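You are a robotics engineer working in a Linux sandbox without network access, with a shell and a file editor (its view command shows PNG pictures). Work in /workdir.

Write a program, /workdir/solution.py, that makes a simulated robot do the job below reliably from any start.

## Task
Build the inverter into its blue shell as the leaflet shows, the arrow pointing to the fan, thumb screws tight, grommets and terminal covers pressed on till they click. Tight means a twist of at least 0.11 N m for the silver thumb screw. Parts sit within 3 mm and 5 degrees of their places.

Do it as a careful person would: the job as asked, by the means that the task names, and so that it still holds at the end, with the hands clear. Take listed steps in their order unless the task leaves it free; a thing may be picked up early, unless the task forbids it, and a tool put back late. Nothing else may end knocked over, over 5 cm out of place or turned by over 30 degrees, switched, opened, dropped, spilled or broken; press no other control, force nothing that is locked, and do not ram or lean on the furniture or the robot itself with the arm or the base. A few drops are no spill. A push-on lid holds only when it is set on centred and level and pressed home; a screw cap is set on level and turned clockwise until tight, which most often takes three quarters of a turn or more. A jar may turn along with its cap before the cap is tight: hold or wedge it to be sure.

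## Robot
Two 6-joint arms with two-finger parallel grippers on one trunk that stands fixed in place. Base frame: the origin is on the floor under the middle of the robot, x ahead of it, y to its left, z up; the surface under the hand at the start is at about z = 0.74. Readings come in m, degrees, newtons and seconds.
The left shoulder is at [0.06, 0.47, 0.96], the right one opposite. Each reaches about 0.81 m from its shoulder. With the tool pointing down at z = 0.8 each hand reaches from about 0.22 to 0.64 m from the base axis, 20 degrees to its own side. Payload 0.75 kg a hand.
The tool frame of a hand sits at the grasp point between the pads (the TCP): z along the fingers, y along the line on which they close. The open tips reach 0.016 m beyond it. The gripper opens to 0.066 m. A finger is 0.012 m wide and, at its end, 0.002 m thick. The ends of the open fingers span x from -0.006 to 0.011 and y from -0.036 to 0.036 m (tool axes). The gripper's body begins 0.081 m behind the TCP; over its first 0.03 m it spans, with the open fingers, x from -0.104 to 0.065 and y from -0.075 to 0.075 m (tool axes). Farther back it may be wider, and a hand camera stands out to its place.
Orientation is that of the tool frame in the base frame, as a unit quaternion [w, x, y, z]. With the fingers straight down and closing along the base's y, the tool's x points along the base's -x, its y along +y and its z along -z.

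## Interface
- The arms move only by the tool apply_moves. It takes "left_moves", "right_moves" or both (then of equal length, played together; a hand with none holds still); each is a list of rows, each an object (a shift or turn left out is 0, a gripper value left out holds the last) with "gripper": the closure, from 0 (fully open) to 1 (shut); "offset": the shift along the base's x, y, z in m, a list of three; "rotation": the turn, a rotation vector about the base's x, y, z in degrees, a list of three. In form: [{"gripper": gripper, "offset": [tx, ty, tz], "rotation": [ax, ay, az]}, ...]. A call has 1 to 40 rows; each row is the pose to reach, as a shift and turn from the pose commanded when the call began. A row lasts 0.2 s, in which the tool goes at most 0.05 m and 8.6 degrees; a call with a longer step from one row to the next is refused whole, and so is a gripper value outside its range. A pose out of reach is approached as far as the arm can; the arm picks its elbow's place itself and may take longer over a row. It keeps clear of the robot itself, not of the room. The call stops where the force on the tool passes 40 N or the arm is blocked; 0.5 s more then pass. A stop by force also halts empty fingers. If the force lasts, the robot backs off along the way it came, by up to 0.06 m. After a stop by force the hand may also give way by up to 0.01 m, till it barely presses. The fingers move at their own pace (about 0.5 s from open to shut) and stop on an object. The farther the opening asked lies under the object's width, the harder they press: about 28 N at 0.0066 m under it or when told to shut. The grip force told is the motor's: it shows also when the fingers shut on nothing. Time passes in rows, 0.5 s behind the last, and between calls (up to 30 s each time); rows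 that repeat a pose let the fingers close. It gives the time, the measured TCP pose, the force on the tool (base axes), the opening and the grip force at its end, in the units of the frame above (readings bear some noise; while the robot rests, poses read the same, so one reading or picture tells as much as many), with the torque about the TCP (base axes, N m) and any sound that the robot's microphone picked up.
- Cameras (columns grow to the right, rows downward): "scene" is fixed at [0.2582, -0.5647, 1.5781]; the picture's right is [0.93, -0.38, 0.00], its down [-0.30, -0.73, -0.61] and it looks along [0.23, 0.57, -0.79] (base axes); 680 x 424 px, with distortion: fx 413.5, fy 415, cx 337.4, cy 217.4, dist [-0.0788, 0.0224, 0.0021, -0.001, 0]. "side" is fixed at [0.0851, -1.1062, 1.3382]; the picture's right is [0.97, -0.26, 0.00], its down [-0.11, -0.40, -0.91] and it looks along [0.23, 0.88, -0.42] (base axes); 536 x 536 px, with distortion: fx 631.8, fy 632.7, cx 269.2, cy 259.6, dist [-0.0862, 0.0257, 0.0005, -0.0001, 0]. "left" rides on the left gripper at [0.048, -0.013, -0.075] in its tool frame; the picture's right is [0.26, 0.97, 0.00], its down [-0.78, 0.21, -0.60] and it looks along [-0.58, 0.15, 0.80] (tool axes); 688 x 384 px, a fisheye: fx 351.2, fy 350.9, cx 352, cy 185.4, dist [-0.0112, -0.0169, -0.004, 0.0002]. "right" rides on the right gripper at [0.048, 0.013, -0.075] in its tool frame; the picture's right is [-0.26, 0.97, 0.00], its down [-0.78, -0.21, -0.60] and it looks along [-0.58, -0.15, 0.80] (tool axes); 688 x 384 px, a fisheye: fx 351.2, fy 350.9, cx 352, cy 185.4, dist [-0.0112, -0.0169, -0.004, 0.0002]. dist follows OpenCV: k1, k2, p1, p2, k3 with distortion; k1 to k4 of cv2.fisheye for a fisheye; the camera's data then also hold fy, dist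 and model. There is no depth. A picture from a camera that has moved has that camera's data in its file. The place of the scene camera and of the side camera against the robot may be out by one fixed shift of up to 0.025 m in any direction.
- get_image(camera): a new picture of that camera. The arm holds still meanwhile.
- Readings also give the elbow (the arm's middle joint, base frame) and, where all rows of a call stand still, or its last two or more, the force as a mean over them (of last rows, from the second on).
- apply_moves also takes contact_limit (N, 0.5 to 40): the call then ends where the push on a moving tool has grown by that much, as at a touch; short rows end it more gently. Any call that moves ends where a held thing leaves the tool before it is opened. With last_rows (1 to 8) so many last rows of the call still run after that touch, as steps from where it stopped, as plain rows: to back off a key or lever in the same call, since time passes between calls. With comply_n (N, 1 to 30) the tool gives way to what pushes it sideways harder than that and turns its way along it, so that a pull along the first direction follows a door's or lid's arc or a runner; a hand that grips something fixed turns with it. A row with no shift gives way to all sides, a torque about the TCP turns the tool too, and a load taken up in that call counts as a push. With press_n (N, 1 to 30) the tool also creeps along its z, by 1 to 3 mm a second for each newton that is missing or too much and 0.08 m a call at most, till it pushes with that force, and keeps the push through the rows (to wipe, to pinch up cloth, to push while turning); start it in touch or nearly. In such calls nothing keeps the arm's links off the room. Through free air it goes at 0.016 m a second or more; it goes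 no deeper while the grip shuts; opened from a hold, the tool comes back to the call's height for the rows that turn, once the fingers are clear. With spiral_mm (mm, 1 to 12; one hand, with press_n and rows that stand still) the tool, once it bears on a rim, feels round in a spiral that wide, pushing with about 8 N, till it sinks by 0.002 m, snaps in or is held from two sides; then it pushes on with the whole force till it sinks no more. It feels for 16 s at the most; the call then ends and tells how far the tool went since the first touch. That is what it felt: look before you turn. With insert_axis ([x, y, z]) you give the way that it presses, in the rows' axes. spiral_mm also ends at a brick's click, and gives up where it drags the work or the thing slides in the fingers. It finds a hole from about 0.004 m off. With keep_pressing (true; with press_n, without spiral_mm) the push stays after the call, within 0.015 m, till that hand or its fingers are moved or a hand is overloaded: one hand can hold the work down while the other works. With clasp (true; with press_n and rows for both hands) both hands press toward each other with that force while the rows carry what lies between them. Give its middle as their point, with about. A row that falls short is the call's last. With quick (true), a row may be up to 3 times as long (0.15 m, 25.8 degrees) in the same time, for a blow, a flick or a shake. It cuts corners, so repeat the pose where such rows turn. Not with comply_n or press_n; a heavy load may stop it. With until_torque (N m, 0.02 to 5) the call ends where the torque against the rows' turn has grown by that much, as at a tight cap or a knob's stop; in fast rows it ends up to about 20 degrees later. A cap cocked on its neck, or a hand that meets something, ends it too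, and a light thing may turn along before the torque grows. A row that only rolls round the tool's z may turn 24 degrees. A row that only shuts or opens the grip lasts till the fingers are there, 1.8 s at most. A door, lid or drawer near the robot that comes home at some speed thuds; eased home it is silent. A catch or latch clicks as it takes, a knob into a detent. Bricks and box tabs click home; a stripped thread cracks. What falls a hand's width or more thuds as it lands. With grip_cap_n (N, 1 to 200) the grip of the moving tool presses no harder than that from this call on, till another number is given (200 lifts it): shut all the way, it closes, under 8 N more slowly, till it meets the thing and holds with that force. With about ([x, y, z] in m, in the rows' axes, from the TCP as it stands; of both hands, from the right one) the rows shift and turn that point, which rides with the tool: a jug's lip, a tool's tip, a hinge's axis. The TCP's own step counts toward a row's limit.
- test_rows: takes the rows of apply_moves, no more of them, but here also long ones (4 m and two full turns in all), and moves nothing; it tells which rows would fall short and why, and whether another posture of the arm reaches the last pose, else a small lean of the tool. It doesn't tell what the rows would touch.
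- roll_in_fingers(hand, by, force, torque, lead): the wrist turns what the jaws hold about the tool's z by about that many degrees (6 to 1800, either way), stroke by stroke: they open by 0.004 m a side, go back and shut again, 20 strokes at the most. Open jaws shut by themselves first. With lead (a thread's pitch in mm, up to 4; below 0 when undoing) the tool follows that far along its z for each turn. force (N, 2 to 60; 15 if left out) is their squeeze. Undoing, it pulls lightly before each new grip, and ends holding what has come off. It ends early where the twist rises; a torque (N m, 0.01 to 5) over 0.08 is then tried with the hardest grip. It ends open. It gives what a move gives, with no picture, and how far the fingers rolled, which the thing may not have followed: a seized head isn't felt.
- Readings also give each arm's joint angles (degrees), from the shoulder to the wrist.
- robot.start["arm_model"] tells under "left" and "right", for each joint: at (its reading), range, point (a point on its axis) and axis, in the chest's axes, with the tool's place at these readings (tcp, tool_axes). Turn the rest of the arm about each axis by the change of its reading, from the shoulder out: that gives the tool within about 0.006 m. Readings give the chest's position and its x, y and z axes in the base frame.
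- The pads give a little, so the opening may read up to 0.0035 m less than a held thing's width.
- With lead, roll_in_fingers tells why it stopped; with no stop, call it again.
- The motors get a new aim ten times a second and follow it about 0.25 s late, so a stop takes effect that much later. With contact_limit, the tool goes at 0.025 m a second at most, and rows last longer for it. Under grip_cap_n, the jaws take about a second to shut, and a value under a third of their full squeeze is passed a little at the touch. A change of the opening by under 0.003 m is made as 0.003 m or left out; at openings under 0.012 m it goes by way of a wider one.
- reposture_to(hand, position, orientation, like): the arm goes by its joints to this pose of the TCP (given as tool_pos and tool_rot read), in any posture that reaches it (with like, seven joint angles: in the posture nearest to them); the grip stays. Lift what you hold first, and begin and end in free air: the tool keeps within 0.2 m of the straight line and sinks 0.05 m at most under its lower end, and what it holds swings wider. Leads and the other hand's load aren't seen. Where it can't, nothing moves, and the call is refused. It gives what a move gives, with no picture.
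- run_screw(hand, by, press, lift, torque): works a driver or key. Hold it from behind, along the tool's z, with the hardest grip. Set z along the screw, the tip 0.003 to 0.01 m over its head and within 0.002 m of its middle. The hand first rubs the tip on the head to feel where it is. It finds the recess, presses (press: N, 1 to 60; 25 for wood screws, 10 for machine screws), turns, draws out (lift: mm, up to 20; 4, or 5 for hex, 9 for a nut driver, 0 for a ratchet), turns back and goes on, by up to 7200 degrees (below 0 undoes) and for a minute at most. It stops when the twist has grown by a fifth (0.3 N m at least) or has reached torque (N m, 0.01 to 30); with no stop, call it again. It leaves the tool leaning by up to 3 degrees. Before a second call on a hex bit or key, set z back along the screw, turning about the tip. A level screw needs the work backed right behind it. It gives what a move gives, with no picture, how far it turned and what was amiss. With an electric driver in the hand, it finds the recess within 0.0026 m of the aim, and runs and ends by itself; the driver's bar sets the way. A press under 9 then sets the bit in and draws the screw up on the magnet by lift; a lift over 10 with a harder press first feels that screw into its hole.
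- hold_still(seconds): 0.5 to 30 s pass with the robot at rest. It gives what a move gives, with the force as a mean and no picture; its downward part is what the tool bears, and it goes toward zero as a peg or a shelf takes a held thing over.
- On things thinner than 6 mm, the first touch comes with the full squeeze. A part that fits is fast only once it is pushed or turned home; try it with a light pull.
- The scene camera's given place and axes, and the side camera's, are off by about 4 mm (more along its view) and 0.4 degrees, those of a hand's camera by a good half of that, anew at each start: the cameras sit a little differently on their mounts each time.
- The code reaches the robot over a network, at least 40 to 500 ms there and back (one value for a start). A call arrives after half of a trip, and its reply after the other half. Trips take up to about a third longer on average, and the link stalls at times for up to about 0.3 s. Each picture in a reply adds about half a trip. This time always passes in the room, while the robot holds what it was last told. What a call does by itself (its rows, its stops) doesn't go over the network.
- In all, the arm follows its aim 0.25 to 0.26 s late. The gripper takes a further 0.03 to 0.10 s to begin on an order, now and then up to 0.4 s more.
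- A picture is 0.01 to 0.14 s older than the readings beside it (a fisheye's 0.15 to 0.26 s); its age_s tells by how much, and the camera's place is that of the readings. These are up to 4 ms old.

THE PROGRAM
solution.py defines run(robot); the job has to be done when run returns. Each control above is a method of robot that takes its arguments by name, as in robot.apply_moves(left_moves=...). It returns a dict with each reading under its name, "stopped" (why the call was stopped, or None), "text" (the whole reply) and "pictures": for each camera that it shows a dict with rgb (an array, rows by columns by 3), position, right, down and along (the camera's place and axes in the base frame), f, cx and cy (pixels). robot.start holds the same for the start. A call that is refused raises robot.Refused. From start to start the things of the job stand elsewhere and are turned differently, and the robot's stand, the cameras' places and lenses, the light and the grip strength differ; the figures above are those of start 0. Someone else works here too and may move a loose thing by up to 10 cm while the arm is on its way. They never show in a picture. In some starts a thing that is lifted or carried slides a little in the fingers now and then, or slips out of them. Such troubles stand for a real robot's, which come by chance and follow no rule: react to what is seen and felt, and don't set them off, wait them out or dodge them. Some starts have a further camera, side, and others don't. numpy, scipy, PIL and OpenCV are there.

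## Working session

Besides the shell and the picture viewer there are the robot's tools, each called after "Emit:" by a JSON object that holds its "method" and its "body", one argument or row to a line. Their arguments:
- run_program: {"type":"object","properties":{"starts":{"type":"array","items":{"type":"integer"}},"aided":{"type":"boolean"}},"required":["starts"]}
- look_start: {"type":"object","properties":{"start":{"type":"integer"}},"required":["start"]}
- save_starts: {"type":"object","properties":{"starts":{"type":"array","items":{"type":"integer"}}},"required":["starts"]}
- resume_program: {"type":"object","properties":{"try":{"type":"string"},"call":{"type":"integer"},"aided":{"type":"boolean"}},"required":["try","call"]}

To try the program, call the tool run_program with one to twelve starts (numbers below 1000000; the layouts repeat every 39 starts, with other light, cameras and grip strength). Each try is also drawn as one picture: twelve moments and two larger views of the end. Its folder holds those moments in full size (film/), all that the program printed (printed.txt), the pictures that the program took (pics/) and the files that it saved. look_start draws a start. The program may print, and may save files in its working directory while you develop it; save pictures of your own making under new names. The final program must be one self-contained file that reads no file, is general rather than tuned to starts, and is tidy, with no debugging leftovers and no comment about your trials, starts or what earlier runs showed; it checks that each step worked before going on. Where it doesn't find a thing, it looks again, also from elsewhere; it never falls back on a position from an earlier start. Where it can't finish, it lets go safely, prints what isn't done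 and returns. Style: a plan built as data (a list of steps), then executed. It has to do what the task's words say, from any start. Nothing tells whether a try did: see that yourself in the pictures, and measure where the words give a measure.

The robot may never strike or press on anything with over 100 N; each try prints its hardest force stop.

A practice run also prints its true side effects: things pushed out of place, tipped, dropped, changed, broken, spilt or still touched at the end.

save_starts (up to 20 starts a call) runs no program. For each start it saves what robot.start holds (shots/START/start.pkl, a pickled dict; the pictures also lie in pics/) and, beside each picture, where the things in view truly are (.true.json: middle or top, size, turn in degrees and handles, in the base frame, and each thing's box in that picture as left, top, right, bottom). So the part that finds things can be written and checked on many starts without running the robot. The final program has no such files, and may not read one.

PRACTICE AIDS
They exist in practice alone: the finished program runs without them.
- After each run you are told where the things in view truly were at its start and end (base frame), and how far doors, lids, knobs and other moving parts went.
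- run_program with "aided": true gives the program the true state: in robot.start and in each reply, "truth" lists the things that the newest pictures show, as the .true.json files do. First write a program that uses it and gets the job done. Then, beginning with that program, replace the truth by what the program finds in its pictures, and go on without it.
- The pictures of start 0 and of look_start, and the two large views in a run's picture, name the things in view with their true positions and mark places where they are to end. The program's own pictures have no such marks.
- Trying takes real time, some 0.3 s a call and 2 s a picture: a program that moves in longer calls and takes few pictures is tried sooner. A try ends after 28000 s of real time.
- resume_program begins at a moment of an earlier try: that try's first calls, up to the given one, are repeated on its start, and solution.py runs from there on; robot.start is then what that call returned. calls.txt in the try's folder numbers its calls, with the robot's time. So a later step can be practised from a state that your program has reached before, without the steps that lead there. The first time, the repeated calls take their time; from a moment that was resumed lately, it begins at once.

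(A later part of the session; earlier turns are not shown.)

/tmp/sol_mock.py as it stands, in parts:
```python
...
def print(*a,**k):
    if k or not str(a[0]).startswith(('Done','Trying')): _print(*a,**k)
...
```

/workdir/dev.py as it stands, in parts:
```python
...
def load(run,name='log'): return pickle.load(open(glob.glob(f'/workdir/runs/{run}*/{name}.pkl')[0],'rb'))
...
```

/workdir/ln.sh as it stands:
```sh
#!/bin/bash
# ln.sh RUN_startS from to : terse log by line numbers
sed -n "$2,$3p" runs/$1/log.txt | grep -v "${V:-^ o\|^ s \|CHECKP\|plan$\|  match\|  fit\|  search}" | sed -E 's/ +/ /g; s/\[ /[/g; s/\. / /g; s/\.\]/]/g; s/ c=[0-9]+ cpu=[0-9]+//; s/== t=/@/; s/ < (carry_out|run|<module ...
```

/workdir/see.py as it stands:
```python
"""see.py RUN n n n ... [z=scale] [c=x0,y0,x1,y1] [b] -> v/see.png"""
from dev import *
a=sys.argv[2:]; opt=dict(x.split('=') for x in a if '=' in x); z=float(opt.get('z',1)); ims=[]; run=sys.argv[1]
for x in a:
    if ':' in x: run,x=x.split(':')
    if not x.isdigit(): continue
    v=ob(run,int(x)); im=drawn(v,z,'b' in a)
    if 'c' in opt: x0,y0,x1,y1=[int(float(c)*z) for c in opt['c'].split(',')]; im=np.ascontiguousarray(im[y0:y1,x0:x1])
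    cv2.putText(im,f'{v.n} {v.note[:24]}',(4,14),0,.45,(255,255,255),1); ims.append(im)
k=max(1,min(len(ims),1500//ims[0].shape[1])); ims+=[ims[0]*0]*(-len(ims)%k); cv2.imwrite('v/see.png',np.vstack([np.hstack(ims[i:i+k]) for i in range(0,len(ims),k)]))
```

```bash
cd /workdir && python - <<'EOF'
import cv2,numpy as np,glob
fs=sorted(glob.glob('runs/054_start5000/film/*.png'))
ims=[cv2.imread(f) for f in fs]
print(ims[0].shape)
h,w=ims[0].shape[:2]
c=[cv2.resize(im[int(h*.2):int(h*.95),int(w*.25):int(w*.75)],None,fx=1.1,fy=1.1) for im in ims[:8]]
cv2.imwrite('v/a.png',np.vstack([np.hstack(c[:4]),np.hstack(c[4:8])]))
EOF
awk '$2<400 && ($4!="apply_moves")' runs/054_start5000/calls.txt | awk '{printf "%s:%s:%s ",$1,$2,substr($4,1,3)}' | cut -c1-1800; ls runs/054_start5000/pics | grep png | sed -n 1,80p | tr '\n' ' '
```

```text
(400, 640, 3)
1:2.0:rep 2:3.6:rep 4:6.4:get 6:9.8:get 8:13.1:get 10:17.7:get 12:21.0:get 14:24.4:get 16:27.8:get 18:31.1:get 20:34.2:get 23:41.5:get 25:44.9:get 27:48.2:get 29:52.8:get 31:56.1:get 33:59.7:get 35:63.5:get 37:66.8:get 39:70.8:get 42:101.0:get 44:105.6:get 47:114.4:get 49:119.8:get 52:129.5:get 54:132.6:get 56:136.7:get 58:139.8:rep 60:143.4:get 62:148.1:get 64:153.2:get 66:157.5:get 68:162.6:rep 70:165.9:get 72:171.5:get 74:184.5:get 76:187.8:get 82:198.6:get 84:204.6:get 86:208.0:get 89:212.0:get 93:217.9:get 96:230.7:get 98:234.0:get 105:246.3:get 107:252.5:get 109:255.5:get 115:266.1:get 121:276.2:get 127:286.1:get 135:301.4:get 144:319.5:get 146:322.4:get 149:336.6:get 151:339.7:get 159:352.9:get 161:362.3:get 169:377.7:get 175:385.6:get 179:391.3:get 
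000_left.png 000_right.png 000_scene.png 000_side.png 005_left.png 007_left.png 010_left.png 012_left.png 015_left.png 017_left.png 020_left.png 022_left.png 025_left.png 029_right.png 031_right.png 034_right.png 036_right.png 039_right.png 041_right.png 044_right.png 046_right.png 049_right.png 053_left.png 056_left.png 060_right.png 063_right.png 067_left.png 069_left.png 072_left.png 076_left.png 079_left.png 081_left.png 084_left.png 089_right.png 091_right.png 094_right.png 096_right.png 1003_left.png 1005_left.png 1007_left.png 1009_left.png 1017_left.png 1019_left.png 1021_left.png 1028_left.png 1030_left.png 103_right.png 1044_left.png 1050_left.png 1055_left.png 1057_left.png 105_right.png 1063_left.png 1071_left.png 1076_left.png 1081_left.png 1085_left.png 108_right.png 1092_left.png 1098_left.png 1103_left.png 1110_left.png 111_right.png 1121_left.png 1126_left.png 1133_left.png 1135_left.png 1137_left.png 1140_left.png 1142_left.png 1145_left.png 115_right.png 119_left.png 121_left.png 129_left.png 132_left.png 134_left.png 141_left.png 147_left.png 154_left.png 
```

View /workdir/v/a.png

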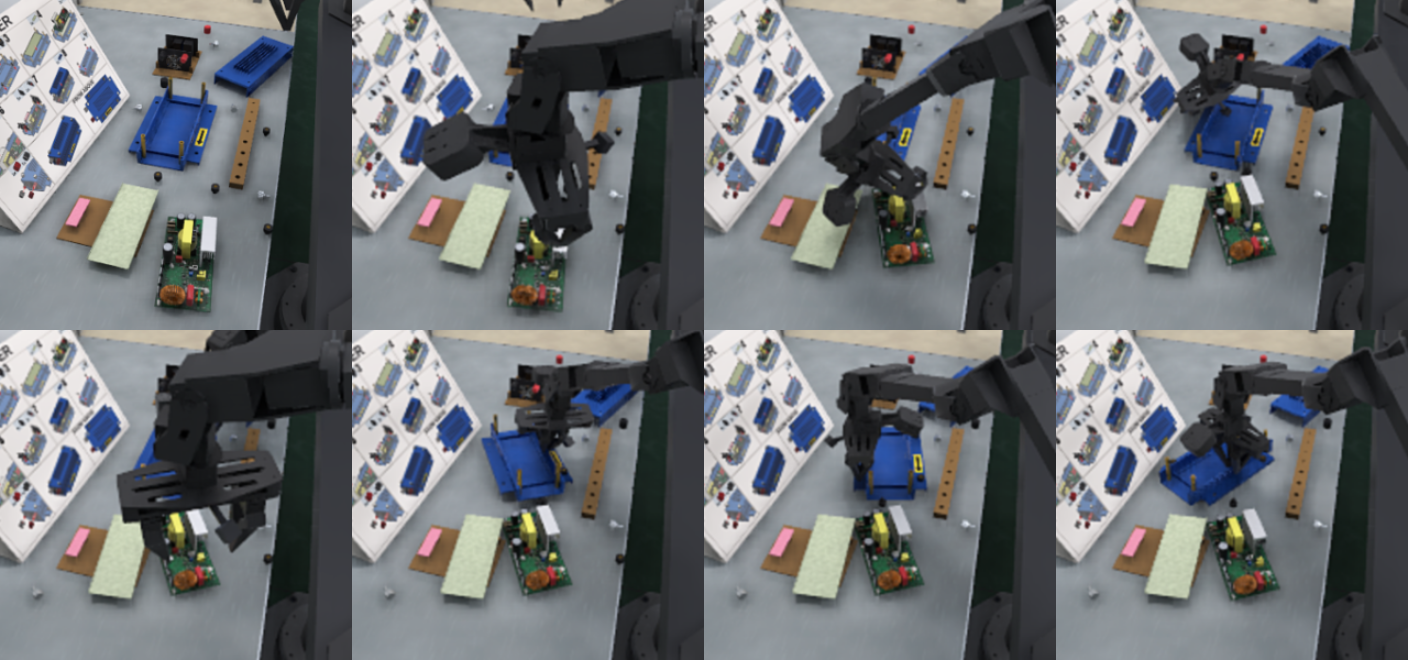

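```bash
cd /workdir && python - <<'EOF'
import cv2,numpy as np,json
d='runs/054_start5000/pics/'
ns=['025_left','053_left','056_left','067_left','069_left','072_left','076_left','079_left','081_left']
ims=[]
for n in ns:
    im=cv2.resize(cv2.imread(d+n+'.png'),None,fx=.68,fy=.68); j=json.load(open(d+n+'.json'))
    p=j.get('position'); cv2.putText(im,n+' '+str(np.round(p,3)),(4,14),0,.45,(0,255,255),1); ims.append(im)
cv2.imwrite('v/a.png',np.vstack([np.hstack(ims[i:i+3]) for i in (0,3,6)]))
EOF
sed -n 48,72p runs/054_start5000/calls.txt
```

```text
48 119.6 s apply_moves
49 119.8 s get_image
50 125.7 s apply_moves
51 129.3 s apply_moves
52 129.5 s get_image
53 132.4 s apply_moves
54 132.6 s get_image
55 136.4 s apply_moves
56 136.7 s get_image
57 138.9 s apply_moves
58 139.8 s reposture_to
59 143.2 s apply_moves
60 143.4 s get_image
61 147.9 s apply_moves
62 148.1 s get_image
63 153.0 s apply_moves
64 153.2 s get_image
65 157.2 s apply_moves
66 157.5 s get_image
67 161.6 s apply_moves
68 162.6 s reposture_to
69 165.7 s apply_moves
70 165.9 s get_image
71 171.3 s apply_moves
72 171.5 s get_image
```

View /workdir/v/a.png

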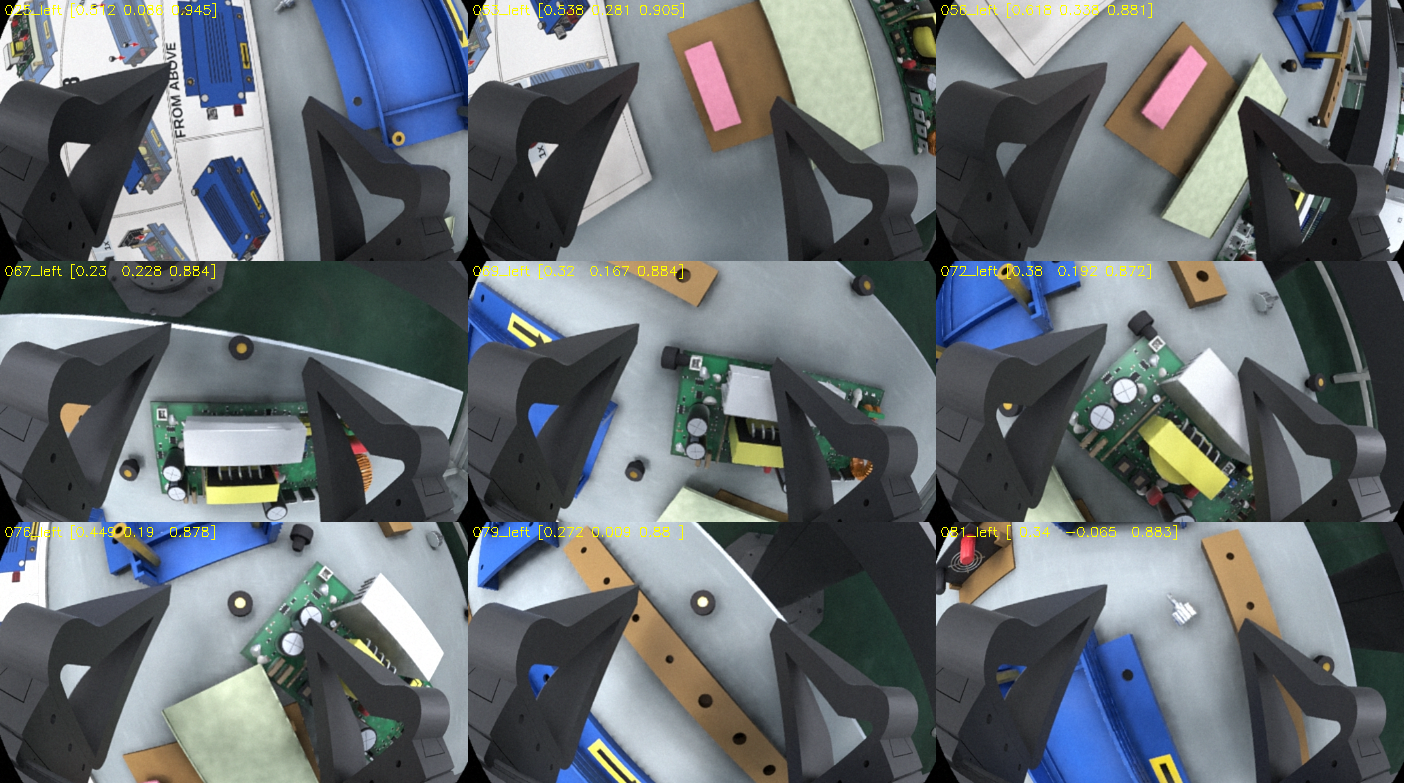

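```bash
cd /workdir && for s in 172 175; do n=$(grep -n "take liner" runs/053_start$s/log.txt | head -1 | cut -d: -f1); echo "## $s"; V="^ o.*xx\|CHECKP\|plan$" W=150 ./ln.sh 053_start$s $n $((n+62)); done
```

```text
## 172
@862 take liner[417 247 759] y91 t1 left tilt 0 w 0.8 q [35.2 27.8 110.9 -1.6 38.6 126 ]
 o126 l liner:0.92/0.8 board:0.61/0.9 stand:0.90/0.8 pad:0.60/0.9 scr0:0.66/0.8 | 
 o127 l liner:0.93/0.2 board:0.43/0.3 stand:0.91/0.1 pad:0.60/0.1 scr0:0.71/0.2 | 
 s n=0 left=0.64 [0 0.6 -0.1 0 0 0.2]
 shut 0.0 [-0.2 0.7 0 0 0 0.2] liner[417 247 759] y91 t0 true[425 245 758] y-90 t0
 o128 l liner:0.95/0.7 board:0.55/0.3 stand:0.97/0.4 pad:0.59/0.4 scr0:0.71/0.4 | 
 inhand 0.0 [-0.1 0.1 -0.8 0.7 0.2 0.1]
@884 bring liner to seat [388.1 -23 743.2] q [57.9 62.2 43.5 2.4 75.8 133.3]
 o129 l liner:0.92/0.1 low:1.00/1.3 strip:0.99/1.6 scr3:0.53/0.9 gro2:0.71/1.1 | 
 o130 l liner:0.87/0.0 low:0.97/0.2 strip:0.99/0.4 gro2:0.63/0.7 | 
 s n=5 left=1.09 [0 0.2 2.8 -0.2 -0.1 0.1]
 o131 l liner:0.92/0.0 low:0.96/0.2 strip:0.99/0.3 gro2:0.59/0.2 | 
 s n=2 left=1.09 [-0.8 0.4 3.3 0.1 -0.1 -0.1]
 entered 0.008 [1.5 2.4 6.5 0.6 -0.7 -0.1] F [2.4 -3.5 -1 ] gap 0.0
 rub 1 from -1.5 [2.3 1.3 -7.8 0.3 -0.7 -0.3] F [-3.7 5.3 4.1] gap 0.0
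 !! 918.8 heard: thud
 o132 l liner:0.53/5.7 low:0.80/3.2 strip:1.00/0.4 gro1:0.70/3.7 gro2:0.72/1.9 gro3:0.76/4.7 | 
 o133 l liner:0.48/0.1 low:0.79/0.1 strip:1.00/0.1 gro1:0.72/0.1 gro2:0.72/0.1 gro3:0.77/0.0 | 
 result liner True [-0.4 3.2 1 0.6 -0.3 -1.5] TO[-0.1 4.1 2.5] y-1 t3
STEP liner 919
@919 take board[267 314 765] y-127 t0 left tilt 30 w 43.7 q [34.3 26.3 118.3 -3.1 62.6 -2 ]
 o134 l board:0.43/0.5 stand:0.99/0.3 | 
 o135 l board:0.45/0.2 stand:0.91/0.3 | 
 s n=0 left=1.00 [-0.3 1 0.5 0.3 0.1 0.1]
 shut 43.3 [-0.2 0.5 0.5 0.1 0 0 ] board[267 314 765] y-127 t0 true[275 313 764] y-38 t0
 o136 l board:0.46/0.4 stand:0.96/0.4 | 
 inhand 43.3 [0.2 -0.7 -0.1 0 -0.3 -0.1]
@938 bring board to seat [386.5 -20.4 747.2] q [66.2 50.9 66.6 -32.9 44.6 -109.5]
 o137 l board:0.57/0.0 low:0.91/1.4 strip:0.93/1.3 up:0.97/1.7 rack:0.76/1.5 fan:0.53/1.5 out:0.70/1.5 blk:0.88/1.5 scr1:0.76/1.4 gro0:0.79/1.7 | 
 o138 l board:0.56/0.0 low:0.85/0.2 strip:0.98/0.3 up:0.94/0.2 rack:1.00/0.2 fan:0.71/0.2 blk:0.98/0.1 scr1:0.77/0.2 gro0:0.81/0.1 | 
 s n=2 left=1.06 [-0.6 -0.5 3.8 0.2 0.3 0.4]
 o139 l board:0.55/0.0 low:0.81/0.5 strip:0.98/0.2 up:0.91/0.8 rack:0.85/0.9 fan:0.55/0.8 blk:0.98/0.6 scr1:0.83/0.5 gro0:0.75/0.6 | 
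 s n=5 left=0.55 [-0.5 -0.5 1.9 0.3 0.3 0.3]
 entered 0.023 [1.6 1.4 19.7 0.8 -0.2 0.4] F [-0.9 3.3 -4.1] gap 43.3
 o140 l board:0.54/0.0 low:0.77/0.5 strip:1.00/0.4 rack:1.00/0.6 fan:0.80/0.5 blk:0.98/0.5 scr1:0.68/0.5 gro0:0.81/0.6 gro3:0.80/0.5 | 
 sunk True [0.5 0.7 6.1 0.3 -0.1 0.4] F [1.9 -3.7 -3.2] gap 43.3
 o141 l board:0.54/0.0 low:0.77/0.1 strip:1.00/0.1 rack:0.98/0.1 fan:0.72/0.1 blk:0.98/0.1 scr1:0.62/0.1 gro0:0.84/0.1 gro3:0.80/0.1 | 
 s n=4 left=0.97 [-1.3 -0.3 2.8 -0.2 0.2 0.3]
 o142 l board:0.55/0.0 low:0.75/0.3 strip:1.00/0.3 rack:0.98/0.5 fan:0.84/0.4 blk:0.98/0.4 scr1:0.68/0.4 gro0:0.78/0.3 gro3:0.70/0.4 | 
 s n=0 left=0.57 [-1 -0.5 2.7 -0.2 0.2 0.3]
 entered 0.003 [0.2 0.4 4.1 0 -0.2 0.4] F [0.7 -2.9 -3.3] gap 43.3
 o143 l board:0.53/0.6 low:0.76/0.3 rack:1.00/0.6 fan:0.77/0.5 blk:0.98/0.5 scr1:0.73/0.4 gro0:0.81/0.3 gro3:0.88/0.3 | 
 rub 2 from 2.6 [-0.8 -2.1 1.6 -0.3 0.2 0.1] F [-0.4 2.3 6.1] gap 43.3
 o144 l board:0.53/0.7 low:0.77/0.2 rack:0.98/0.2 fan:0.85/0.2 blk:0.99/0.2 scr1:0.79/0.2 gro0:0.79/0.2 gro3:0.76/0.2 | 
 rub 3.5 from 2.2 [-0.7 -1.2 2.1 -0.3 0 0.1] F [-1.4 4.4 7.9] gap 43.3
 o145 l board:0.51/0.4 low:0.81/0.3 rack:0.98/0.3 fan:0.76/0.3 blk:0.98/0.2 scr1:0.76/0.3 gro0:0.90/0.2 gro3:0.85/0.3 | 
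 rub 5 from 2.7 [-1 -0.8 3.5 -0.1 0.1 0 ] F [-2 4.6 11.7] gap 43.3
 o146 l board:0.49/0.0 low:0.79/0.2 rack:0.94/0.1 fan:0.64/0.1 blk:0.99/0.1 scr1:0.66/0.1 gro0:0.83/0.1 gro3:0.91/0.1 | 
 rub 6.5 from 3.9 [0.2 0.1 3.1 0 0.2 0.4] F [-2.6 5 10.9] gap 43.5
 sunk False [0 0.2 3.7 0 0.1 0.4] F [-2.8 8.5 0 ] gap 43.3
 o147 l board:0.47/0.0 low:0.88/1.4 strip:1.00/1.2 up:0.92/0.7 rack:0.98/0.9 fan:0.45/1.0 out:0.38/1.0 blk:0.82/0.7 scr1:0.67/0.7 gro0:0.83/1.1 | gro2
 s n=2 left=0.80 [-0.4 0.1 2 0.3 0 0.4]
 o148 l board:0.49/0.0 low:0.83/0.3 strip:1.00/0.2 rack:0.86/0.4 fan:0.51/0.4 out:0.38/0.5 blk:0.88/0.4 scr1:0.60/0.3 gro0:0.80/0.3 gro3:0.62/0.2 | gr
 s n=0 left=0.82 [-0.6 -0.1 1.9 0.4 0 0.4]
 entered 0.023 [1.3 1.5 19.8 0.8 -0.5 0.5] F [-0.4 4.2 -4.2] gap 43.3
 o149 l board:0.49/0.0 low:0.78/0.7 rack:0.92/0.3 fan:0.63/0.3 blk:0.98/0.4 scr1:0.68/0.5 gro0:0.85/0.5 gro3:0.62/0.7 | 
 sunk True [0.4 0.1 8.6 -0.1 0.1 0.1] F [-1.1 2.2 -4.1] gap 43.3
 o150 l board:0.49/0.0 low:0.82/0.2 rack:0.88/0.2 fan:0.67/0.1 blk:0.97/0.2 scr1:0.65/0.2 gro0:0.85/0.2 gro3:0.62/0.2 | 
 s n=2 left=1.15 [-1.6 -1 3.7 -0.1 0.2 0.1]
 o151 l board:0.51/0.0 low:0.80/0.0 rack:0.91/0.2 fan:0.66/0.1 blk:0.99/0.2 scr1:0.69/0.1 gro0:0.85/0.0 gro3:0.62/0.1 | 
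## 175
@747 take liner[421 397 758] y90 t0 left tilt 0 w 0.8 q [11.4 20.6 124.2 5.3 33.9 -79.5]
 o98 l liner:0.93/1.1 low:0.75/0.4 board:0.39/0.7 stand:0.82/1.1 pad:0.98/1.2 | 
 o99 l liner:0.93/0.2 low:0.61/0.3 board:0.49/0.4 stand:0.90/0.2 pad:0.93/0.2 | 
 s n=1 left=0.52 [-0.2 0.1 0.3 0 0 -0.3]
 shut 0.0 [-0.2 0.1 0.3 0 0 -0.3] liner[421 397 758] y90 t0 true[425 395 758] y-90 t0
 o100 l liner:0.94/0.6 strip:0.93/0.8 board:0.52/0.4 stand:0.95/0.2 pad:0.96/0.2 | 
 inhand 0.0 [0.3 0.2 -0.9 0.2 0.1 0.1]
@768 bring liner to seat [395.3 124.4 743.1] q [42.7 41.4 84.8 0.6 48.3 130.6]
 o101 l liner:0.92/0.0 low:0.97/1.1 strip:0.73/1.0 scr1:0.46/1.2 | 
 o102 l liner:0.72/0.1 low:0.99/0.3 strip:0.83/0.4 | scr3:0.39(31) gro3:0.55(42)
 s n=1 left=0.75 [1.1 1.3 2 0.1 -0.4 0.1]
 o103 l liner:0.91/3.6 low:1.00/0.1 strip:0.81/0.2 | gro3:0.38(34)
 s n=3 left=0.76 [0.3 0.4 2.2 1 0.2 -0.1]
 entered 0.008 [-1 -1.4 4.4 0.3 0.5 -0.2] F [2 -2.5 -0.8] gap 0.0
 rub 1 from 0.7 [0.2 1.3 -2.6 0.2 -0.3 -0.4] F [1.4 -1.5 1.1] gap 0.0
 o104 l liner:0.53/3.5 low:0.85/2.3 strip:0.58/0.9 stand:0.98/1.0 scr1:0.63/1.1 gro0:0.64/2.2 gro2:0.83/2.1 gro3:0.80/2.6 | 
 o105 l liner:0.55/0.2 low:0.85/0.1 strip:0.61/0.1 stand:0.96/0.1 scr1:0.61/0.2 gro0:0.62/0.1 gro2:0.81/0.1 gro3:0.80/0.1 | 
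 result liner True [0.3 1 0.8 0.4 0 -0.6] TO[-1 -0.1 2.5] y0 t3
STEP liner 802
@802 take scr0[326 -60 747] y-81 t90 right tilt -90 w 13.6 q [58.8 42 85.6 -2.8 51 -130.8]
 o106 r scr0:0.65/1.5 low:0.65/2.0 strip:0.71/1.9 up:0.88/1.2 red:1.00/1.3 scr1:0.70/1.5 scr2:0.49/1.2 gro3:0.79/1.8 | 
 o107 r scr0:0.64/0.4 low:0.71/0.5 strip:0.79/0.4 red:1.00/0.4 scr1:0.61/0.3 scr2:0.62/0.3 gro3:0.82/0.5 | 
 s n=0 left=0.68 [-0.2 -0.7 -0.3 -0.1 0.2 0.1]
 shut 13.4 [-0.4 -0.4 -0.2 -0.1 0.2 0.1] scr0[326 -60 747] y-81 t90 true[331 -61 747] y9 t90
 o108 r scr0:0.65/0.7 low:0.69/0.5 strip:0.75/0.4 up:0.94/0.4 red:1.00/0.2 scr1:0.68/0.3 gro3:0.81/0.4 | 
 inhand 13.4 [0.2 0.9 -0.4 0.1 -0.4 -0.1]
@829 bring scr0 to bench [225 -50 747.4] q [69.8 37.5 94.8 -2.3 46.3 -111.7]
 o109 r scr0:0.63/0.1 strip:0.73/0.8 up:0.71/0.5 scr1:0.73/0.5 | scr2:0.37(60)
 o110 r scr0:0.60/0.0 strip:0.74/0.5 up:0.62/0.1 scr1:0.59/0.4 | scr2:0.41(80)
 s n=2 left=0.75 [0.5 0.2 1.6 0 -0.1 0 ]
 entered 0.0 [0.6 -0.9 0.1 -0.3 0 0 ] F [1 0.1 -0.8] gap 13.4
 o111 r scr0:0.57/0.1 strip:0.54/0.2 up:0.61/0.0 scr1:0.69/0.2 | scr2:0.41(93)
 sunk True [0.7 -1 0.2 -0.3 0.1 0 ] F [1 0.1 -0.8] gap 13.4
@846 seek scr0
 o112 r strip:0.70/1.1 up:0.78/1.2 scr1:0.66/1.0 | scr2:0.43(150)
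 search thumb screw 0.92/194@0.226,-0.047
@848 inspect thumb screw [231.9 -48.9 747.4] -0.0
 o113 l low:0.69/0.5 strip:0.47/0.8 up:0.98/1.0 scr1:0.65/0.4 scr2:0.57/0.4 gro3:0.76/0.4 | rack:0.27(45) fan:0.10(49)
 match thumb screw 0.84
 fit [0.57] []
 -> scr0[232 -49 747] y-89 t90 true[237 -50 747] y91 t90
 sought scr0[232 -49 747] y-89 t90 true[237 -50 747] y91 t90
@860 take low[397 124 770] y86 t0 left tilt 0 w 3 q [47.7 36.1 94.4 5.9 48.6 -47.4]
 o114 l low:0.91/0.7 strip:0.71/0.4 rack:0.66/1.1 gro0:0.93/1.0 | 
 o115 l low:0.86/0.2 strip:0.78/0.4 red:0.95/0.7 gro0:0.84/0.2 | 
 s n=1 left=0.87 [-0.9 0.1 0.1 0.1 0.1 -0.1]
 shut 2.9 [-1.1 0.3 0.2 0.2 0.2 -0.3] low[397 124 770] y86 t0 true[402 123 769] y86 t0
 o116 l low:0.97/2.3 strip:0.70/0.4 | 
 inhand 2.9 [1 0.9 -2.5 2.3 0.1 0.1]
@878 bring low to bench [390 80 740] q [53 40.3 85.9 3 51.5 -36.7]
 o117 l low:0.95/0.1 strip:0.69/0.2 | 
 o118 l low:0.95/0.0 strip:0.73/0.2 | 
 s n=0 left=0.89 [0.9 1.3 3.6 0.1 0 0 ]
 entered 0.0 [2.8 3.6 -0.3 0.6 -0.4 0.2] F [0.6 -1.1 -5.2] gap 2.9
 o119 l low:0.89/0.1 strip:0.69/0.1 | 
 sunk True [2.8 3.6 -0.3 0.6 -0.4 0.2] F [0.6 -1.1 -5.2] gap 2.9
 o120 l low:0.87/5.3 strip:0.70/0.1 rack:0.88/0.8 red:0.98/0.6 gro0:0.92/5.6 | out:0.00(13) scr1:0.32(28)
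 result low True [3.1 4.2 -0.1 0 -0.1 0.2] true[391 82 769] y90 t0
@892 take board[257 411 765] y-87 t0 left tilt 15 w 43.7 q [5.8 9.4 142.6 9.6 41.8 4.2]
 o121 l board:0.39/0.4 strip:0.84/0.4 stand:0.98/0.3 pad:1.00/0.3 | 
```

```bash
cd /workdir && for d in runs/044_* runs/047_* runs/048_* runs/053_*; do n=$(grep -n "result liner" $d/log.txt | head -1 | cut -d: -f1); [ -z "$n" ] && continue; echo "$(basename $d | sed 's/_start/:/') $(sed -n "$((n-8)),$((n))p" $d/log.txt | grep -E "rub 1|result|^ o.*liner" | tail -4 | sed -E 's/^ o([0-9]+) . .*liner:([0-9.]+).*/o\1:\2/; s/ F .*//; s/rub 1 from//; s/result liner True//; s/TRUEOFF/TO/' | tr '\n' ' ' | tr -s ' ' | sed 's/\[ /[/g; s/\. / /g') $(grep 'FINAL liner' $d/log.txt | sed -E 's/FINAL liner TRUEOFF/F/' | tr -s ' ')"; done | cut -c1-175
```

```text
044:43 o105:0.05 o106:0.00 o107:0.56 [-1.2 0.7 4.8 6 1.3 0.6] TO[-0.1 3 0.5] y0 t6  
044:49  3.3 [1.6 0.3 -1.8 -0 -0.6 0 ] o157:0.52 o158:0.49 [-0.8 -0.7 -0.3 -0.1 0.1 -0.1] TO[-1 -0 0.5] y0 t0  F[0. 1. 0.5] y0 t0
044:54 o311:0.21 o312:0.29 o313:0.92 [0.3 11 10.8 -5.5 -3.8 -3 ] TO[1.2 3.8 2.5] y-1 t9  
044:56  -5.1 [1.7 -0.9 -7.5 -0 -0.2 -0.1] o214:0.45 o215:0.57 [-0.8 -0.3 -0.2 0.1 -0.1 -0.1] TO[-1 -1 0.5] y0 t0  F[ 1. -1. 0.5] y0 t0
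044:60 o101:0.37 o102:0.39 o103:0.62 [-0.9 0.5 0.2 -0 0 0.3] TO[1 -0.2 0.5] y0 t0  F[0. 0. 0.5] y1 t0
044:62  2.0 [0.6 0.3 -6.3 -0.1 -0.3 -0.5] o138:0.46 o139:0.47 [-1 -1.5 -1.6 -0.7 -0.3 0.1] TO[-1 -1 0.5] y0 t0  F[-1. 0.2 0.5] y0 t0
044:66  -0.7 [2.4 0 -7.9 0.1 -0.7 -0.2] o131:0.52 o132:0.56 [0 -0.6 -0.2 -0.1 -0.1 -0.1] TO[0 0 0.5] y0 t0  F[0. 0. 0.5] y0 t0
044:68  0.9 [-1.6 1.6 -5.3 0.5 0.3 -0 ] o149:0.60 o150:0.59 [0.9 -0.6 -0 0 0 -0.1] TO[1 -0.3 0.5] y0 t0  
044:70 o106:0.03 o107:0.04 o108:0.05 result liner False [0 0 0 0 0 0.] TO[-0.5 1.9 0.5] y0 t6  
044:73  -0.8 [-3.3 0.7 -8.7 0.6 0.5 -0.4] o199:0.58 o200:0.57 [0.5 -0.6 0.3 0.4 -0.1 -0.1] TO[0.7 -1.2 0.5] y0 t0  F[-0.9 0.5 0.5] y0 t0
044:75 o101:0.05 o102:0.00 o103:0.10 result liner False [0 0 0 0 0 0.] TO[-0 -1 0.5] y0 t0  
044:76  -0.4 [-0.8 0.8 -3.7 0 -0 -0.2] o94:0.61 o95:0.61 [0 -0.1 -0.1 -0.1 -0.2 -0.1] TO[1 -1 0.5] y0 t0  F[-1.2 0.7 0.5] y0 t0
047:101  -1.0 [-0.9 1.2 -6.6 0.2 0.2 -0.3] o115:0.58 o116:0.57 [-0.2 0.6 0 -0 0.4 0 ] TO[1 -1 0.5] y0 t0  F[ 1. -0.3 0.5] y0 t0
047:103  -0.9 [2 1.4 -6.7 0.3 -0.4 -0.5] o113:0.53 o114:0.48 [5.2 -0.2 -0.2 -0.2 -0.2 -0.2] TO[0 0 0.5] y0 t0  
047:104  3.2 [0.2 0.8 -1.9 0 -0.1 0 ] o126:0.61 o127:0.61 [0.2 -0.1 -0.2 -0 -0.1 0.1] TO[1 0 0.5] y0 t0  F[0. 0. 0.5] y0 t0
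047:107  0.1 [-0.4 0.8 -4.8 0.2 -0 -0.3] o104:0.46 o105:0.62 [0.4 0.2 -0 -0 -0.1 0.1] TO[1 -0.3 0.5] y0 t0  F[ 0.9 -0.3 0.5] y0 t0
047:114  0.2 [-0.4 0.2 -3.8 -0.2 0 -0.3] o113:0.51 o114:0.53 [-1.2 -0.7 -0.2 0.1 -0.2 0.1] TO[-1 0 0.5] y0 t0  F[ 0. -1. 0.5] y0 t0
047:115 o117:0.40 o118:0.37 o119:0.56 [-1.1 -0.7 0.5 -0.1 -0.1 0 ] TO[0.3 1 0.5] y0 t0  
047:82  -1.9 [0.6 2.5 -5 0.7 -0.2 -0.5] o102:0.49 o103:0.49 [0.4 0.1 -0.1 0 -0.2 -0.1] TO[0 0 0.5] y0 t0  F[ 1. -0.3 0.5] y0 t0
047:84  0.6 [-0.7 0.5 -4.6 0.2 -0.1 -0.3] o141:0.60 o142:0.59 [0.6 -0.5 0.1 0.2 0.1 -0 ] TO[1 -1 0.5] y0 t0  
047:91  -1.1 [-0.3 1.1 -6.3 0.4 0 -0.2] o160:0.59 o161:0.58 [0.6 -0.4 -0.1 0.1 -0 -0.4] TO[-1 1 0.5] y0 t0  
047:95  -2.8 [0.2 -0.5 -7.3 -0.1 -0.2 -0.2] o231:0.48 o232:0.46 [-0 -1.4 -0.5 -0.3 -0.5 0.1] TO[-0 -1 0.5] y0 t0  F[ 1. -0.3 0.5] y0 t0
047:99  -0.2 [0 0.4 -4.2 -0.1 0 -0.3] o132:0.49 o133:0.45 [-1 -0.3 0.1 0.1 0.1 -0 ] TO[1.2 0.8 0.5] y0 t0  
048:117  -1.2 [1.2 3.4 -8.3 0.6 -0.5 -0.5] o137:0.10 o138:0.62 [-0.3 0.3 -0.2 -0.1 -0.2 0.1] TO[0.7 -0.7 0.5] y0 t0  F[ 1.9 -0.6 0.5] y0 t0
048:118  0.9 [1.9 0.7 -4.6 0.2 -0.4 -0.2] o100:0.57 o101:0.58 [0.9 -0.3 -0 0 -0 0.2] TO[0.9 -0.3 0.5] y0 t0  F[1.1 0.9 0.5] y0 t0
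048:119  0.5 [2.1 0.9 -7.6 -0.1 -0.6 -0.2] o124:0.41 o125:0.46 [-1 -0.6 -1 -0.6 -0 -0 ] TO[-1 -1 0.5] y0 t0  F[-1. -1. 0.5] y0 t0
048:120  -1.3 [1.5 -0.1 -7.7 -0 -0.3 -0.5] o102:0.48 o103:0.53 [-0 -0.6 -0.1 -0.1 0 0.2] TO[0.2 1 0.5] y0 t0  F[0. 0. 0.5] y0 t0
048:122  -1.6 [1.6 0.3 -7.9 0.1 -0.3 -0.2] o104:0.42 o105:0.51 [0.8 -0.8 -1 -0.3 0.3 -0.5] TO[-0 -1 0.5] y0 t0  F[-1. 0.2 0.5] y0 t0
048:124  -1.4 [-0.7 2.9 -8.4 0.8 0.1 -0.1] o102:0.48 o103:0.49 [-0.7 0.3 0.3 -0.2 0.1 -0.4] TO[1 -0.2 0.5] y0 t0  F[-1.3 -0.5 0.5] y0 t0
048:125  -1.6 [-0.4 0.6 -6.9 0.2 0.2 -0.2] o106:0.58 o107:0.57 [0.2 0.4 -0 -0 0 0.2] TO[0 0 0.5] y0 t0  F[-0.2 -1. 0.5] y0 t0
048:126  0.4 [1.5 -1.2 -6 -0.1 -0.3 -0.2] o109:0.52 o110:0.63 [0.3 -0.1 -0.2 -0.3 -0.1 -0.4] TO[1 0.3 0.5] y0 t0  F[-0.7 1.2 0.5] y0 t0
048:128  0.4 [1.4 1.5 -4.9 0.3 -0.6 -0.4] o98:0.53 o99:0.55 [-0.9 -0.3 -0.3 -0.1 -0.1 0 ] TO[-1 -0 0.5] y0 t0  F[-1. -0. 0.5] y0 t0
048:129  4.0 [2.8 1.6 -4.8 0.1 -0.5 -0 ] o166:0.45 o167:0.45 [-0.8 -1.5 -0.4 0.1 -0.1 0.1] TO[-1 -0.2 0.5] y0 t0  F[-1. 0.2 0.5] y0 t0
048:131  2.7 [3.4 3.4 -7.5 0.5 -0.9 -0.2] o188:0.38 o189:0.44 [-0.6 -0.7 -0.4 -0.2 0 0.5] TO[-0 1 0.5] y1 t0  F[ 1. -0.3 0.5] y0 t0
048:133  -0.6 [-1.8 0.9 -7.2 0.1 0.4 0 ] o180:0.61 o181:0.58 [-0.6 -0.9 0.2 -0 0.1 0 ] TO[-1 0 0.5] y0 t0  F[-1.2 -0.7 0.5] y0 t0
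053:172  -1.5 [2.3 1.3 -7.8 0.3 -0.7 -0.3] o132:0.53 o133:0.48 [-0.4 3.2 1 0.6 -0.3 -1.5] TO[-0.1 4.1 2.5] y-1 t3  F[0.6 1.9 2.5] y-1 t3
053:174  0.6 [1.6 0.6 -5.1 -0.2 -0.3 -0.2] o94:0.28 o95:0.49 [-1 -0.7 -0 0.1 0.1 -0.1] TO[1 1 0.5] y0 t0  F[0. 0. 0.5] y0 t0
053:175  0.7 [0.2 1.3 -2.6 0.2 -0.3 -0.4] o104:0.53 o105:0.55 [0.3 1 0.8 0.4 0 -0.6] TO[-1 -0.1 2.5] y0 t3  F[-0.4 -3.6 2.5] y-1 t3
053:176  -2.9 [-0.5 0.6 -7.8 0.2 0.1 -0.3] o132:0.60 o133:0.59 [0.8 -0.1 0.1 0.1 -0 -0.2] TO[1.2 -0.7 0.5] y0 t0  F[ 1. -0.3 0.5] y0 t0
053:178  -2.0 [2.2 1.3 -7.9 0.2 -0.7 -0.2] o259:0.45 o260:0.51 [0.4 0.3 0.2 0.1 0 -0.1] TO[1 0.2 0.5] y-1 t0  F[-0.2 -1. 0.5] y0 t0
053:180  -1.4 [1.1 0.1 -6.4 -0.3 -0.5 -0.4] o115:0.52 o116:0.49 [-0.6 0.2 -0.3 0.1 0.1 -0.4] TO[-1 1 0.5] y0 t0  F[0. 0. 0.5] y0 t0
053:184 o153:0.06 o154:0.04 o155:0.59 [0.4 7 1.6 0.4 0.6 -20.6] TO[-1 -0.1 0.5] y0 t0  
053:186  -0.2 [-1.4 3.1 -6.3 0.7 0.3 -0.3] o227:0.48 o228:0.57 [2 0.8 -0.2 -0.1 0.2 -0.2] TO[-1 0.2 0.5] y0 t0  F[-0.3 -1. 0.5] y0 t0
053:188  0.3 [2.5 0.9 -6.4 0.2 -0.2 -0.2] o119:0.52 o120:0.59 [-1.2 -1.7 -2 -0.9 -0.2 0 ] TO[0 1 0.5] y0 t0  F[-1.2 -0.7 0.5] y-1 t0
053:189 o109:0.51 o110:0.11 o111:0.88 [0.5 -0.3 0.1 -0.2 -0.1 -0.2] TO[0.9 -0.5 0.5] y-1 t0  F[0.3 1. 0.5] y-1 t0
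053:191  4.6 [0.1 -0 -1.2 -0.1 -0.2 -0.4] o123:0.60 o124:0.59 [-0.5 -0.3 -0.1 -0.2 -0.1 -0.2] TO[0.8 0.5 0.5] y0 t0  F[-1. 0.1 0.5] y0 t0
053:194  0.3 [0.4 -0 -5 -0.2 -0.2 -0.2] o165:0.55 o166:0.55 [-0.9 -0.7 0.3 -0.5 0.1 0 ] TO[0.5 0.8 0.5] y0 t0  F[-1. 0.1 0.5] y0 t0
```

```bash
cd /workdir && export PYTHONPATH=$PYTHONPATH:. && python see.py 053_start175 103 104 105 053_start172:131 132 133 z=1.3 c=160,0,540,300
```

```text
(no output)
```

View /workdir/v/see.png

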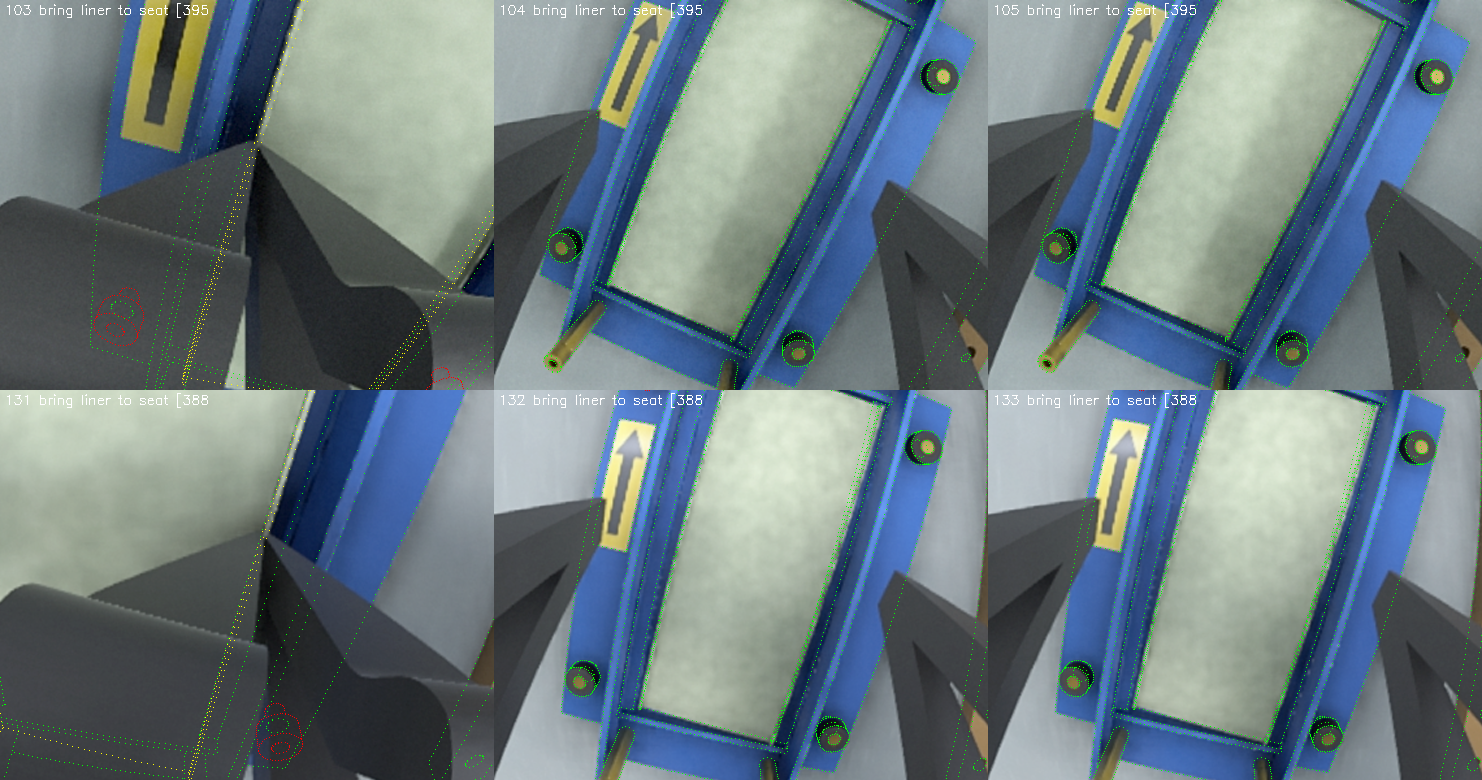

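```bash
cd /workdir && echo "## 178"; X="entered\|sunk\|inhand\|touch\|rub " W=140 ./ln.sh 053_start178 170 345; echo "## 186";  X="entered\|sunk\|inhand\|touch\|rub " W=140 ./ln.sh 053_start186 215 420
```

```text
## 178
 press 25 3/15:5.6 10/11:5.5 15/20:5.4 17/21:5.4 9/16:5.4 -1/5:5.5 False
 result gro2 True [-0.1 0.2 6.4 -1.5 1.7 0 ] TO[-0.3 -0.4 6.8] y-10 t4
@424 poke gro2
 !! 455.1 heard: snap | stopped in row 7 (left hand)
 TROUBLE ('the left hand was stopped in row 7 (left hand)',) @ play < spy < push < press < poke < press_home
 press 60 4/5:5.7 9/12:4.4 14/14:3.7 17/18:3.3 22/22:3.1 28/32:2.6 29/30:1.8 32/32:1.0 0/3:0.1 True
@461 take low[489 19 770] y-153 t0 right tilt 30 w 3 q [50.2 47.8 78 -24.4 27.7 -134.9]
 shut 3.5 [-0.6 0.5 -0.8 -0.1 -0.2 -1 ] low[489 19 770] y-153 t0 true[490 22 769] y-153 t0
@490 bring low to bench [410 20 740] q [40.6 54 65.8 36.2 47.5 111 ]
 result low True [1.1 -1.7 0.2 -0.1 0 -0.7] true[409 21 769] y-90 t0
@517 take gro1[280 173 749] y0 t0 left tilt 0 w 15 q [52 26.3 115.4 3.6 39.5 -41.5]
 shut 12.6 [0.3 0 -0.4 -0.1 -0.1 -0.1] gro1[280 173 749] y0 t0 true[280 174 749] y106 t0
@543 bring gro1 to seat [353.1 89.3 753.2] q [50.5 40.8 86.1 3 54.3 46.7]
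 press 25 6/7:5.0 11/13:5.0 15/16:4.7 21/23:4.5 8/9:4.6 1/2:4.6 False
 result gro1 True [1.8 1 4.6 -0.6 -1.8 0 ] TO[0.1 -0.5 5.8] y16 t3
@592 poke gro1
 !! 616.3 heard: snap
 press 60 5/5:5.7 10/10:4.6 14/15:3.7 18/18:3.0 22/23:2.6 24/24:1.6 10/12:1.6 -0/4:1.7 True
@625 take gro0[268 129 749] y0 t0 left tilt 0 w 15 q [57.2 30 108 3.5 43.3 -36.4]
 shut 12.9 [0.4 -0.8 0.1 0 -0.1 0 ] gro0[268 129 749] y0 t0 true[268 130 749] y125 t0
@642 bring gro0 to seat [468.6 90.1 752.8] q [41.1 55.6 56.3 3.1 69.3 35.6]
 press 25 3/7:5.0 9/9:4.7 12/12:3.3 15/15:1.9 6/7:1.9 -1/4:6.5 False
 result gro0 True [-0.2 0.8 6.9 -0.7 0 0 ] TO[-0.2 -0.4 3.8] y36 t1
@699 poke gro0
 !! 719.9 heard: snap
 press 60 7/13:3.8 10/10:3.2 14/17:2.9 18/22:1.4 9/12:1.4 0/0:4.2 True
 TROUBLE ('there is no way to bring the grommet',) @ fetch
 located low[405 22 770] y-92 t0 -> low[405 21 770] y-92 t0 true[406 23 769] y-92 t0
@740 seek gro3
@744 inspect grommet [278.5 -55.6 746.8] 0.0
 -> gro3[279 -55 747] y159 t89 true[280 -55 748] y-20 t90
 sought gro3[279 -55 747] y159 t89 true[280 -55 748] y-20 t90
@751 take low[405 21 770] y-93 t0 left tilt 0 w 3 q [54.6 51.1 64.9 3.3 64.8 -41.3]
 shut 3.0 [0.4 0.4 0.5 0.1 0 -0.1] low[405 21 770] y-93 t0 true[406 23 769] y-92 t0
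@770 bring low to bench [460 40 740] q [48.8 52.2 62.6 1.3 65.1 -58.7]
 result low True [0.3 -1.1 0.1 0 0 0.5] true[459 43 769] y-104 t0
 TROUBLE ('there is no way to bring the grommet',) @ fetch
 located low[459 40 770] y-104 t0 -> low[459 40 770] y-105 t0 true[459 43 769] y-104 t0
@798 seek gro3
@802 inspect grommet [278.6 -56.2 746.8] 0.0
 -> gro3[279 -55 747] y159 t88 true[280 -55 748] y-20 t90
 sought gro3[279 -55 747] y159 t88 true[280 -55 748] y-20 t90
@810 take low[459 40 770] y-104 t0 left tilt 0 w 3 q [48.3 53.2 60.6 3.2 67.1 -59.3]
 shut 3.2 [1.2 0.2 -0.7 0.4 0 -0.4] low[459 40 770] y-104 t0 true[459 43 769] y-104 t0
@833 bring low to bench [410 80 740] q [41.7 55.5 56.1 6.2 71.4 127.3]
 result low True [1.9 1 0.2 0.1 0 -0.1] true[409 84 769] y91 t0
 TROUBLE ('there is no way to bring the grommet',) @ fetch
 located low[409 82 770] y90 t0 -> low[409 82 770] y90 t0 true[409 84 769] y91 t0
@863 seek gro3
## 186
 result gro2 True [1 -2.1 0 0 -0.1 0 ] true[354 -100 749] y156 t0
@514 take gro2[352 -100 749] y60 t0 right tilt 0 w 15 q [50.7 39.4 89.3 1 50.7 78.8]
 shut 12.9 [-0.5 -0.4 0 -0.2 0.1 0.1] gro2[352 -100 749] y60 t0 true[354 -100 749] y156 t0
@536 bring gro2 to seat [384.9 -20.2 752.8] q [54 54.4 59.4 0.9 66.1 -128.8]
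 press 25 3/4:4.2 11/13:3.9 13/13:3.8 18/23:3.0 7/7:3.1 -2/3:3.2 False
 result gro2 True [0.3 0.3 3.9 -0.2 0.4 0 ] TO[0.1 -0.2 4.8] y11 t2
@588 poke gro2
 !! 607.2 heard: snap
 press 60 4/5:4.6 13/14:3.7 16/17:3.5 17/18:2.5 24/28:0.9 8/12:1.1 -0/11:3.0 True
 TROUBLE ('there is no way to bring the grommet',) @ fetch
 located low[447 -90 770] y91 t0 -> low[447 -90 770] y91 t0 true[449 -91 769] y91 t0
@627 seek gro3
@631 inspect grommet [652.9 -41.1 746.8] 0.0
 -> gro3[653 -42 747] y150 t89 true[654 -44 748] y-30 t90
 sought gro3[653 -42 747] y150 t89 true[654 -44 748] y-30 t90
@645 take scr1[561 42 747] y55 t90 left tilt -125 w 13.6 q [41.6 57.3 61.9 -8.5 25.3 16.7]
 shut 13.3 [0.3 -0.9 0.1 -0.1 -0.1 0 ] scr1[557 44 747] y60 t90 true[563 41 747] y147 t90
@668 bring scr1 to bench [260 20 747.4] q [53.6 60.2 56.5 29.6 86.5 -131.5]
@688 seek scr1
@698 inspect thumb screw [269.7 21.9 747.4] -0.0
 -> scr1[268 22 747] y-93 t90 true[271 22 747] y89 t90
 sought scr1[268 22 747] y-93 t90 true[271 22 747] y89 t90
@701 take scr2[458 80 747] y-26 t91 left tilt -90 w 13.6 q [45.7 56.8 55.1 -0.1 67.7 -67.7]
 shut 13.5 [0.8 -0.5 -0.2 -0.1 0 -0.2] scr2[458 80 748] y-26 t91 true[460 79 747] y65 t90
@724 bring scr2 to bench [260 55 747.4] q [64.2 38.4 92.3 1.3 48.7 -113.5]
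@739 seek scr2
@741 inspect thumb screw [265.9 56.9 747.4] -0.0
 -> scr2[266 57 747] y-90 t89 true[268 57 747] y91 t90
 sought scr2[266 57 747] y-90 t89 true[268 57 747] y91 t90
@746 take low[447 -90 770] y91 t0 right tilt -15 w 3 q [34.9 49.7 69.1 16.2 53.2 -66.7]
 shut 3.4 [-0.6 -0.2 -0.5 0 0.3 -0.4] low[447 -90 770] y91 t0 true[449 -91 769] y91 t0
@768 bring low to bench [460 0 740] q [48.2 48.1 72.5 -5.2 44.4 35.5]
 result low True [-0.9 -0.6 0.2 -0.1 0 -0.6] true[461 -1 769] y14 t0
 TROUBLE ('there is no way to bring the grommet',) @ fetch
 located low[459 -1 770] y14 t0 -> low[459 0 770] y14 t0 true[461 -1 769] y14 t0
@794 seek gro3
@798 inspect grommet [652.6 -42.5 746.8] 0.0
 -> gro3[652 -43 747] y150 t90 true[654 -44 748] y-30 t90
 sought gro3[652 -43 747] y150 t90 true[654 -44 748] y-30 t90
@804 take low[459 0 770] y14 t0 right tilt -15 w 3 q [49.9 49.8 69 -10.5 49.5 40.1]
 shut 3.2 [1.1 -0.2 0.6 -0.4 -0.6 -0.1] low[459 0 770] y14 t0 true[461 -1 769] y14 t0
@827 bring low to bench [450 -120 740] q [31.2 44.5 79.7 17.9 48.4 -56.1]
 !! 829.2 stopped in row 5 (right hand): the held thing left the tool
 TROUBLE ('the right hand was stopped in row 5 (right hand): the held thing left the tool',) @ play < steer < go < travel < approach < inser
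@835 seek low
@840 inspect lower shell [454.6 -21.8 769.5] 0.0
 -> low[452 -23 770] y19 t0 true[455 -24 769] y19 t0
 sought low[452 -23 770] y19 t0 true[455 -24 769] y19 t0
 TROUBLE ('there is no way to bring the grommet',) @ fetch
 located low[452 -23 770] y19 t0 -> low[452 -23 770] y19 t0 true[455 -24 769] y19 t0
@857 seek gro3
@861 inspect grommet [539.4 33.6 778.3] 0.0297
 -> gro3 lost true[369 11 750] y4 t3
@876 inspect grommet [557.7 -16.1 750.8] 0.0022
 -> gro3 lost true[369 11 750] y4 t3
@900 inspect grommet [531.4 62.2 746.8] 0.0
 -> gro3 lost true[369 11 750] y4 t3
@910 inspect grommet [535.4 44.1 778.6] 0.03
 -> gro3 lost true[369 11 750] y4 t3
@918 inspect grommet [560.9 -23.5 778.6] 0.03
 -> gro3 lost true[369 11 750] y4 t3
@935 inspect grommet [530.9 64.2 746.8] 0.0
 -> gro3 lost true[369 11 750] y4 t3
@949 inspect grommet [535.7 43.6 778.7] 0.0301
 -> gro3 lost true[369 11 750] y4 t3
@956 inspect grommet [560.4 -24.6 778.7] 0.0301
 -> gro3 lost true[369 11 750] y4 t3
@981 inspect grommet [531.7 61.9 746.8] 0.0
 -> gro3 lost true[369 11 750] y4 t3
```

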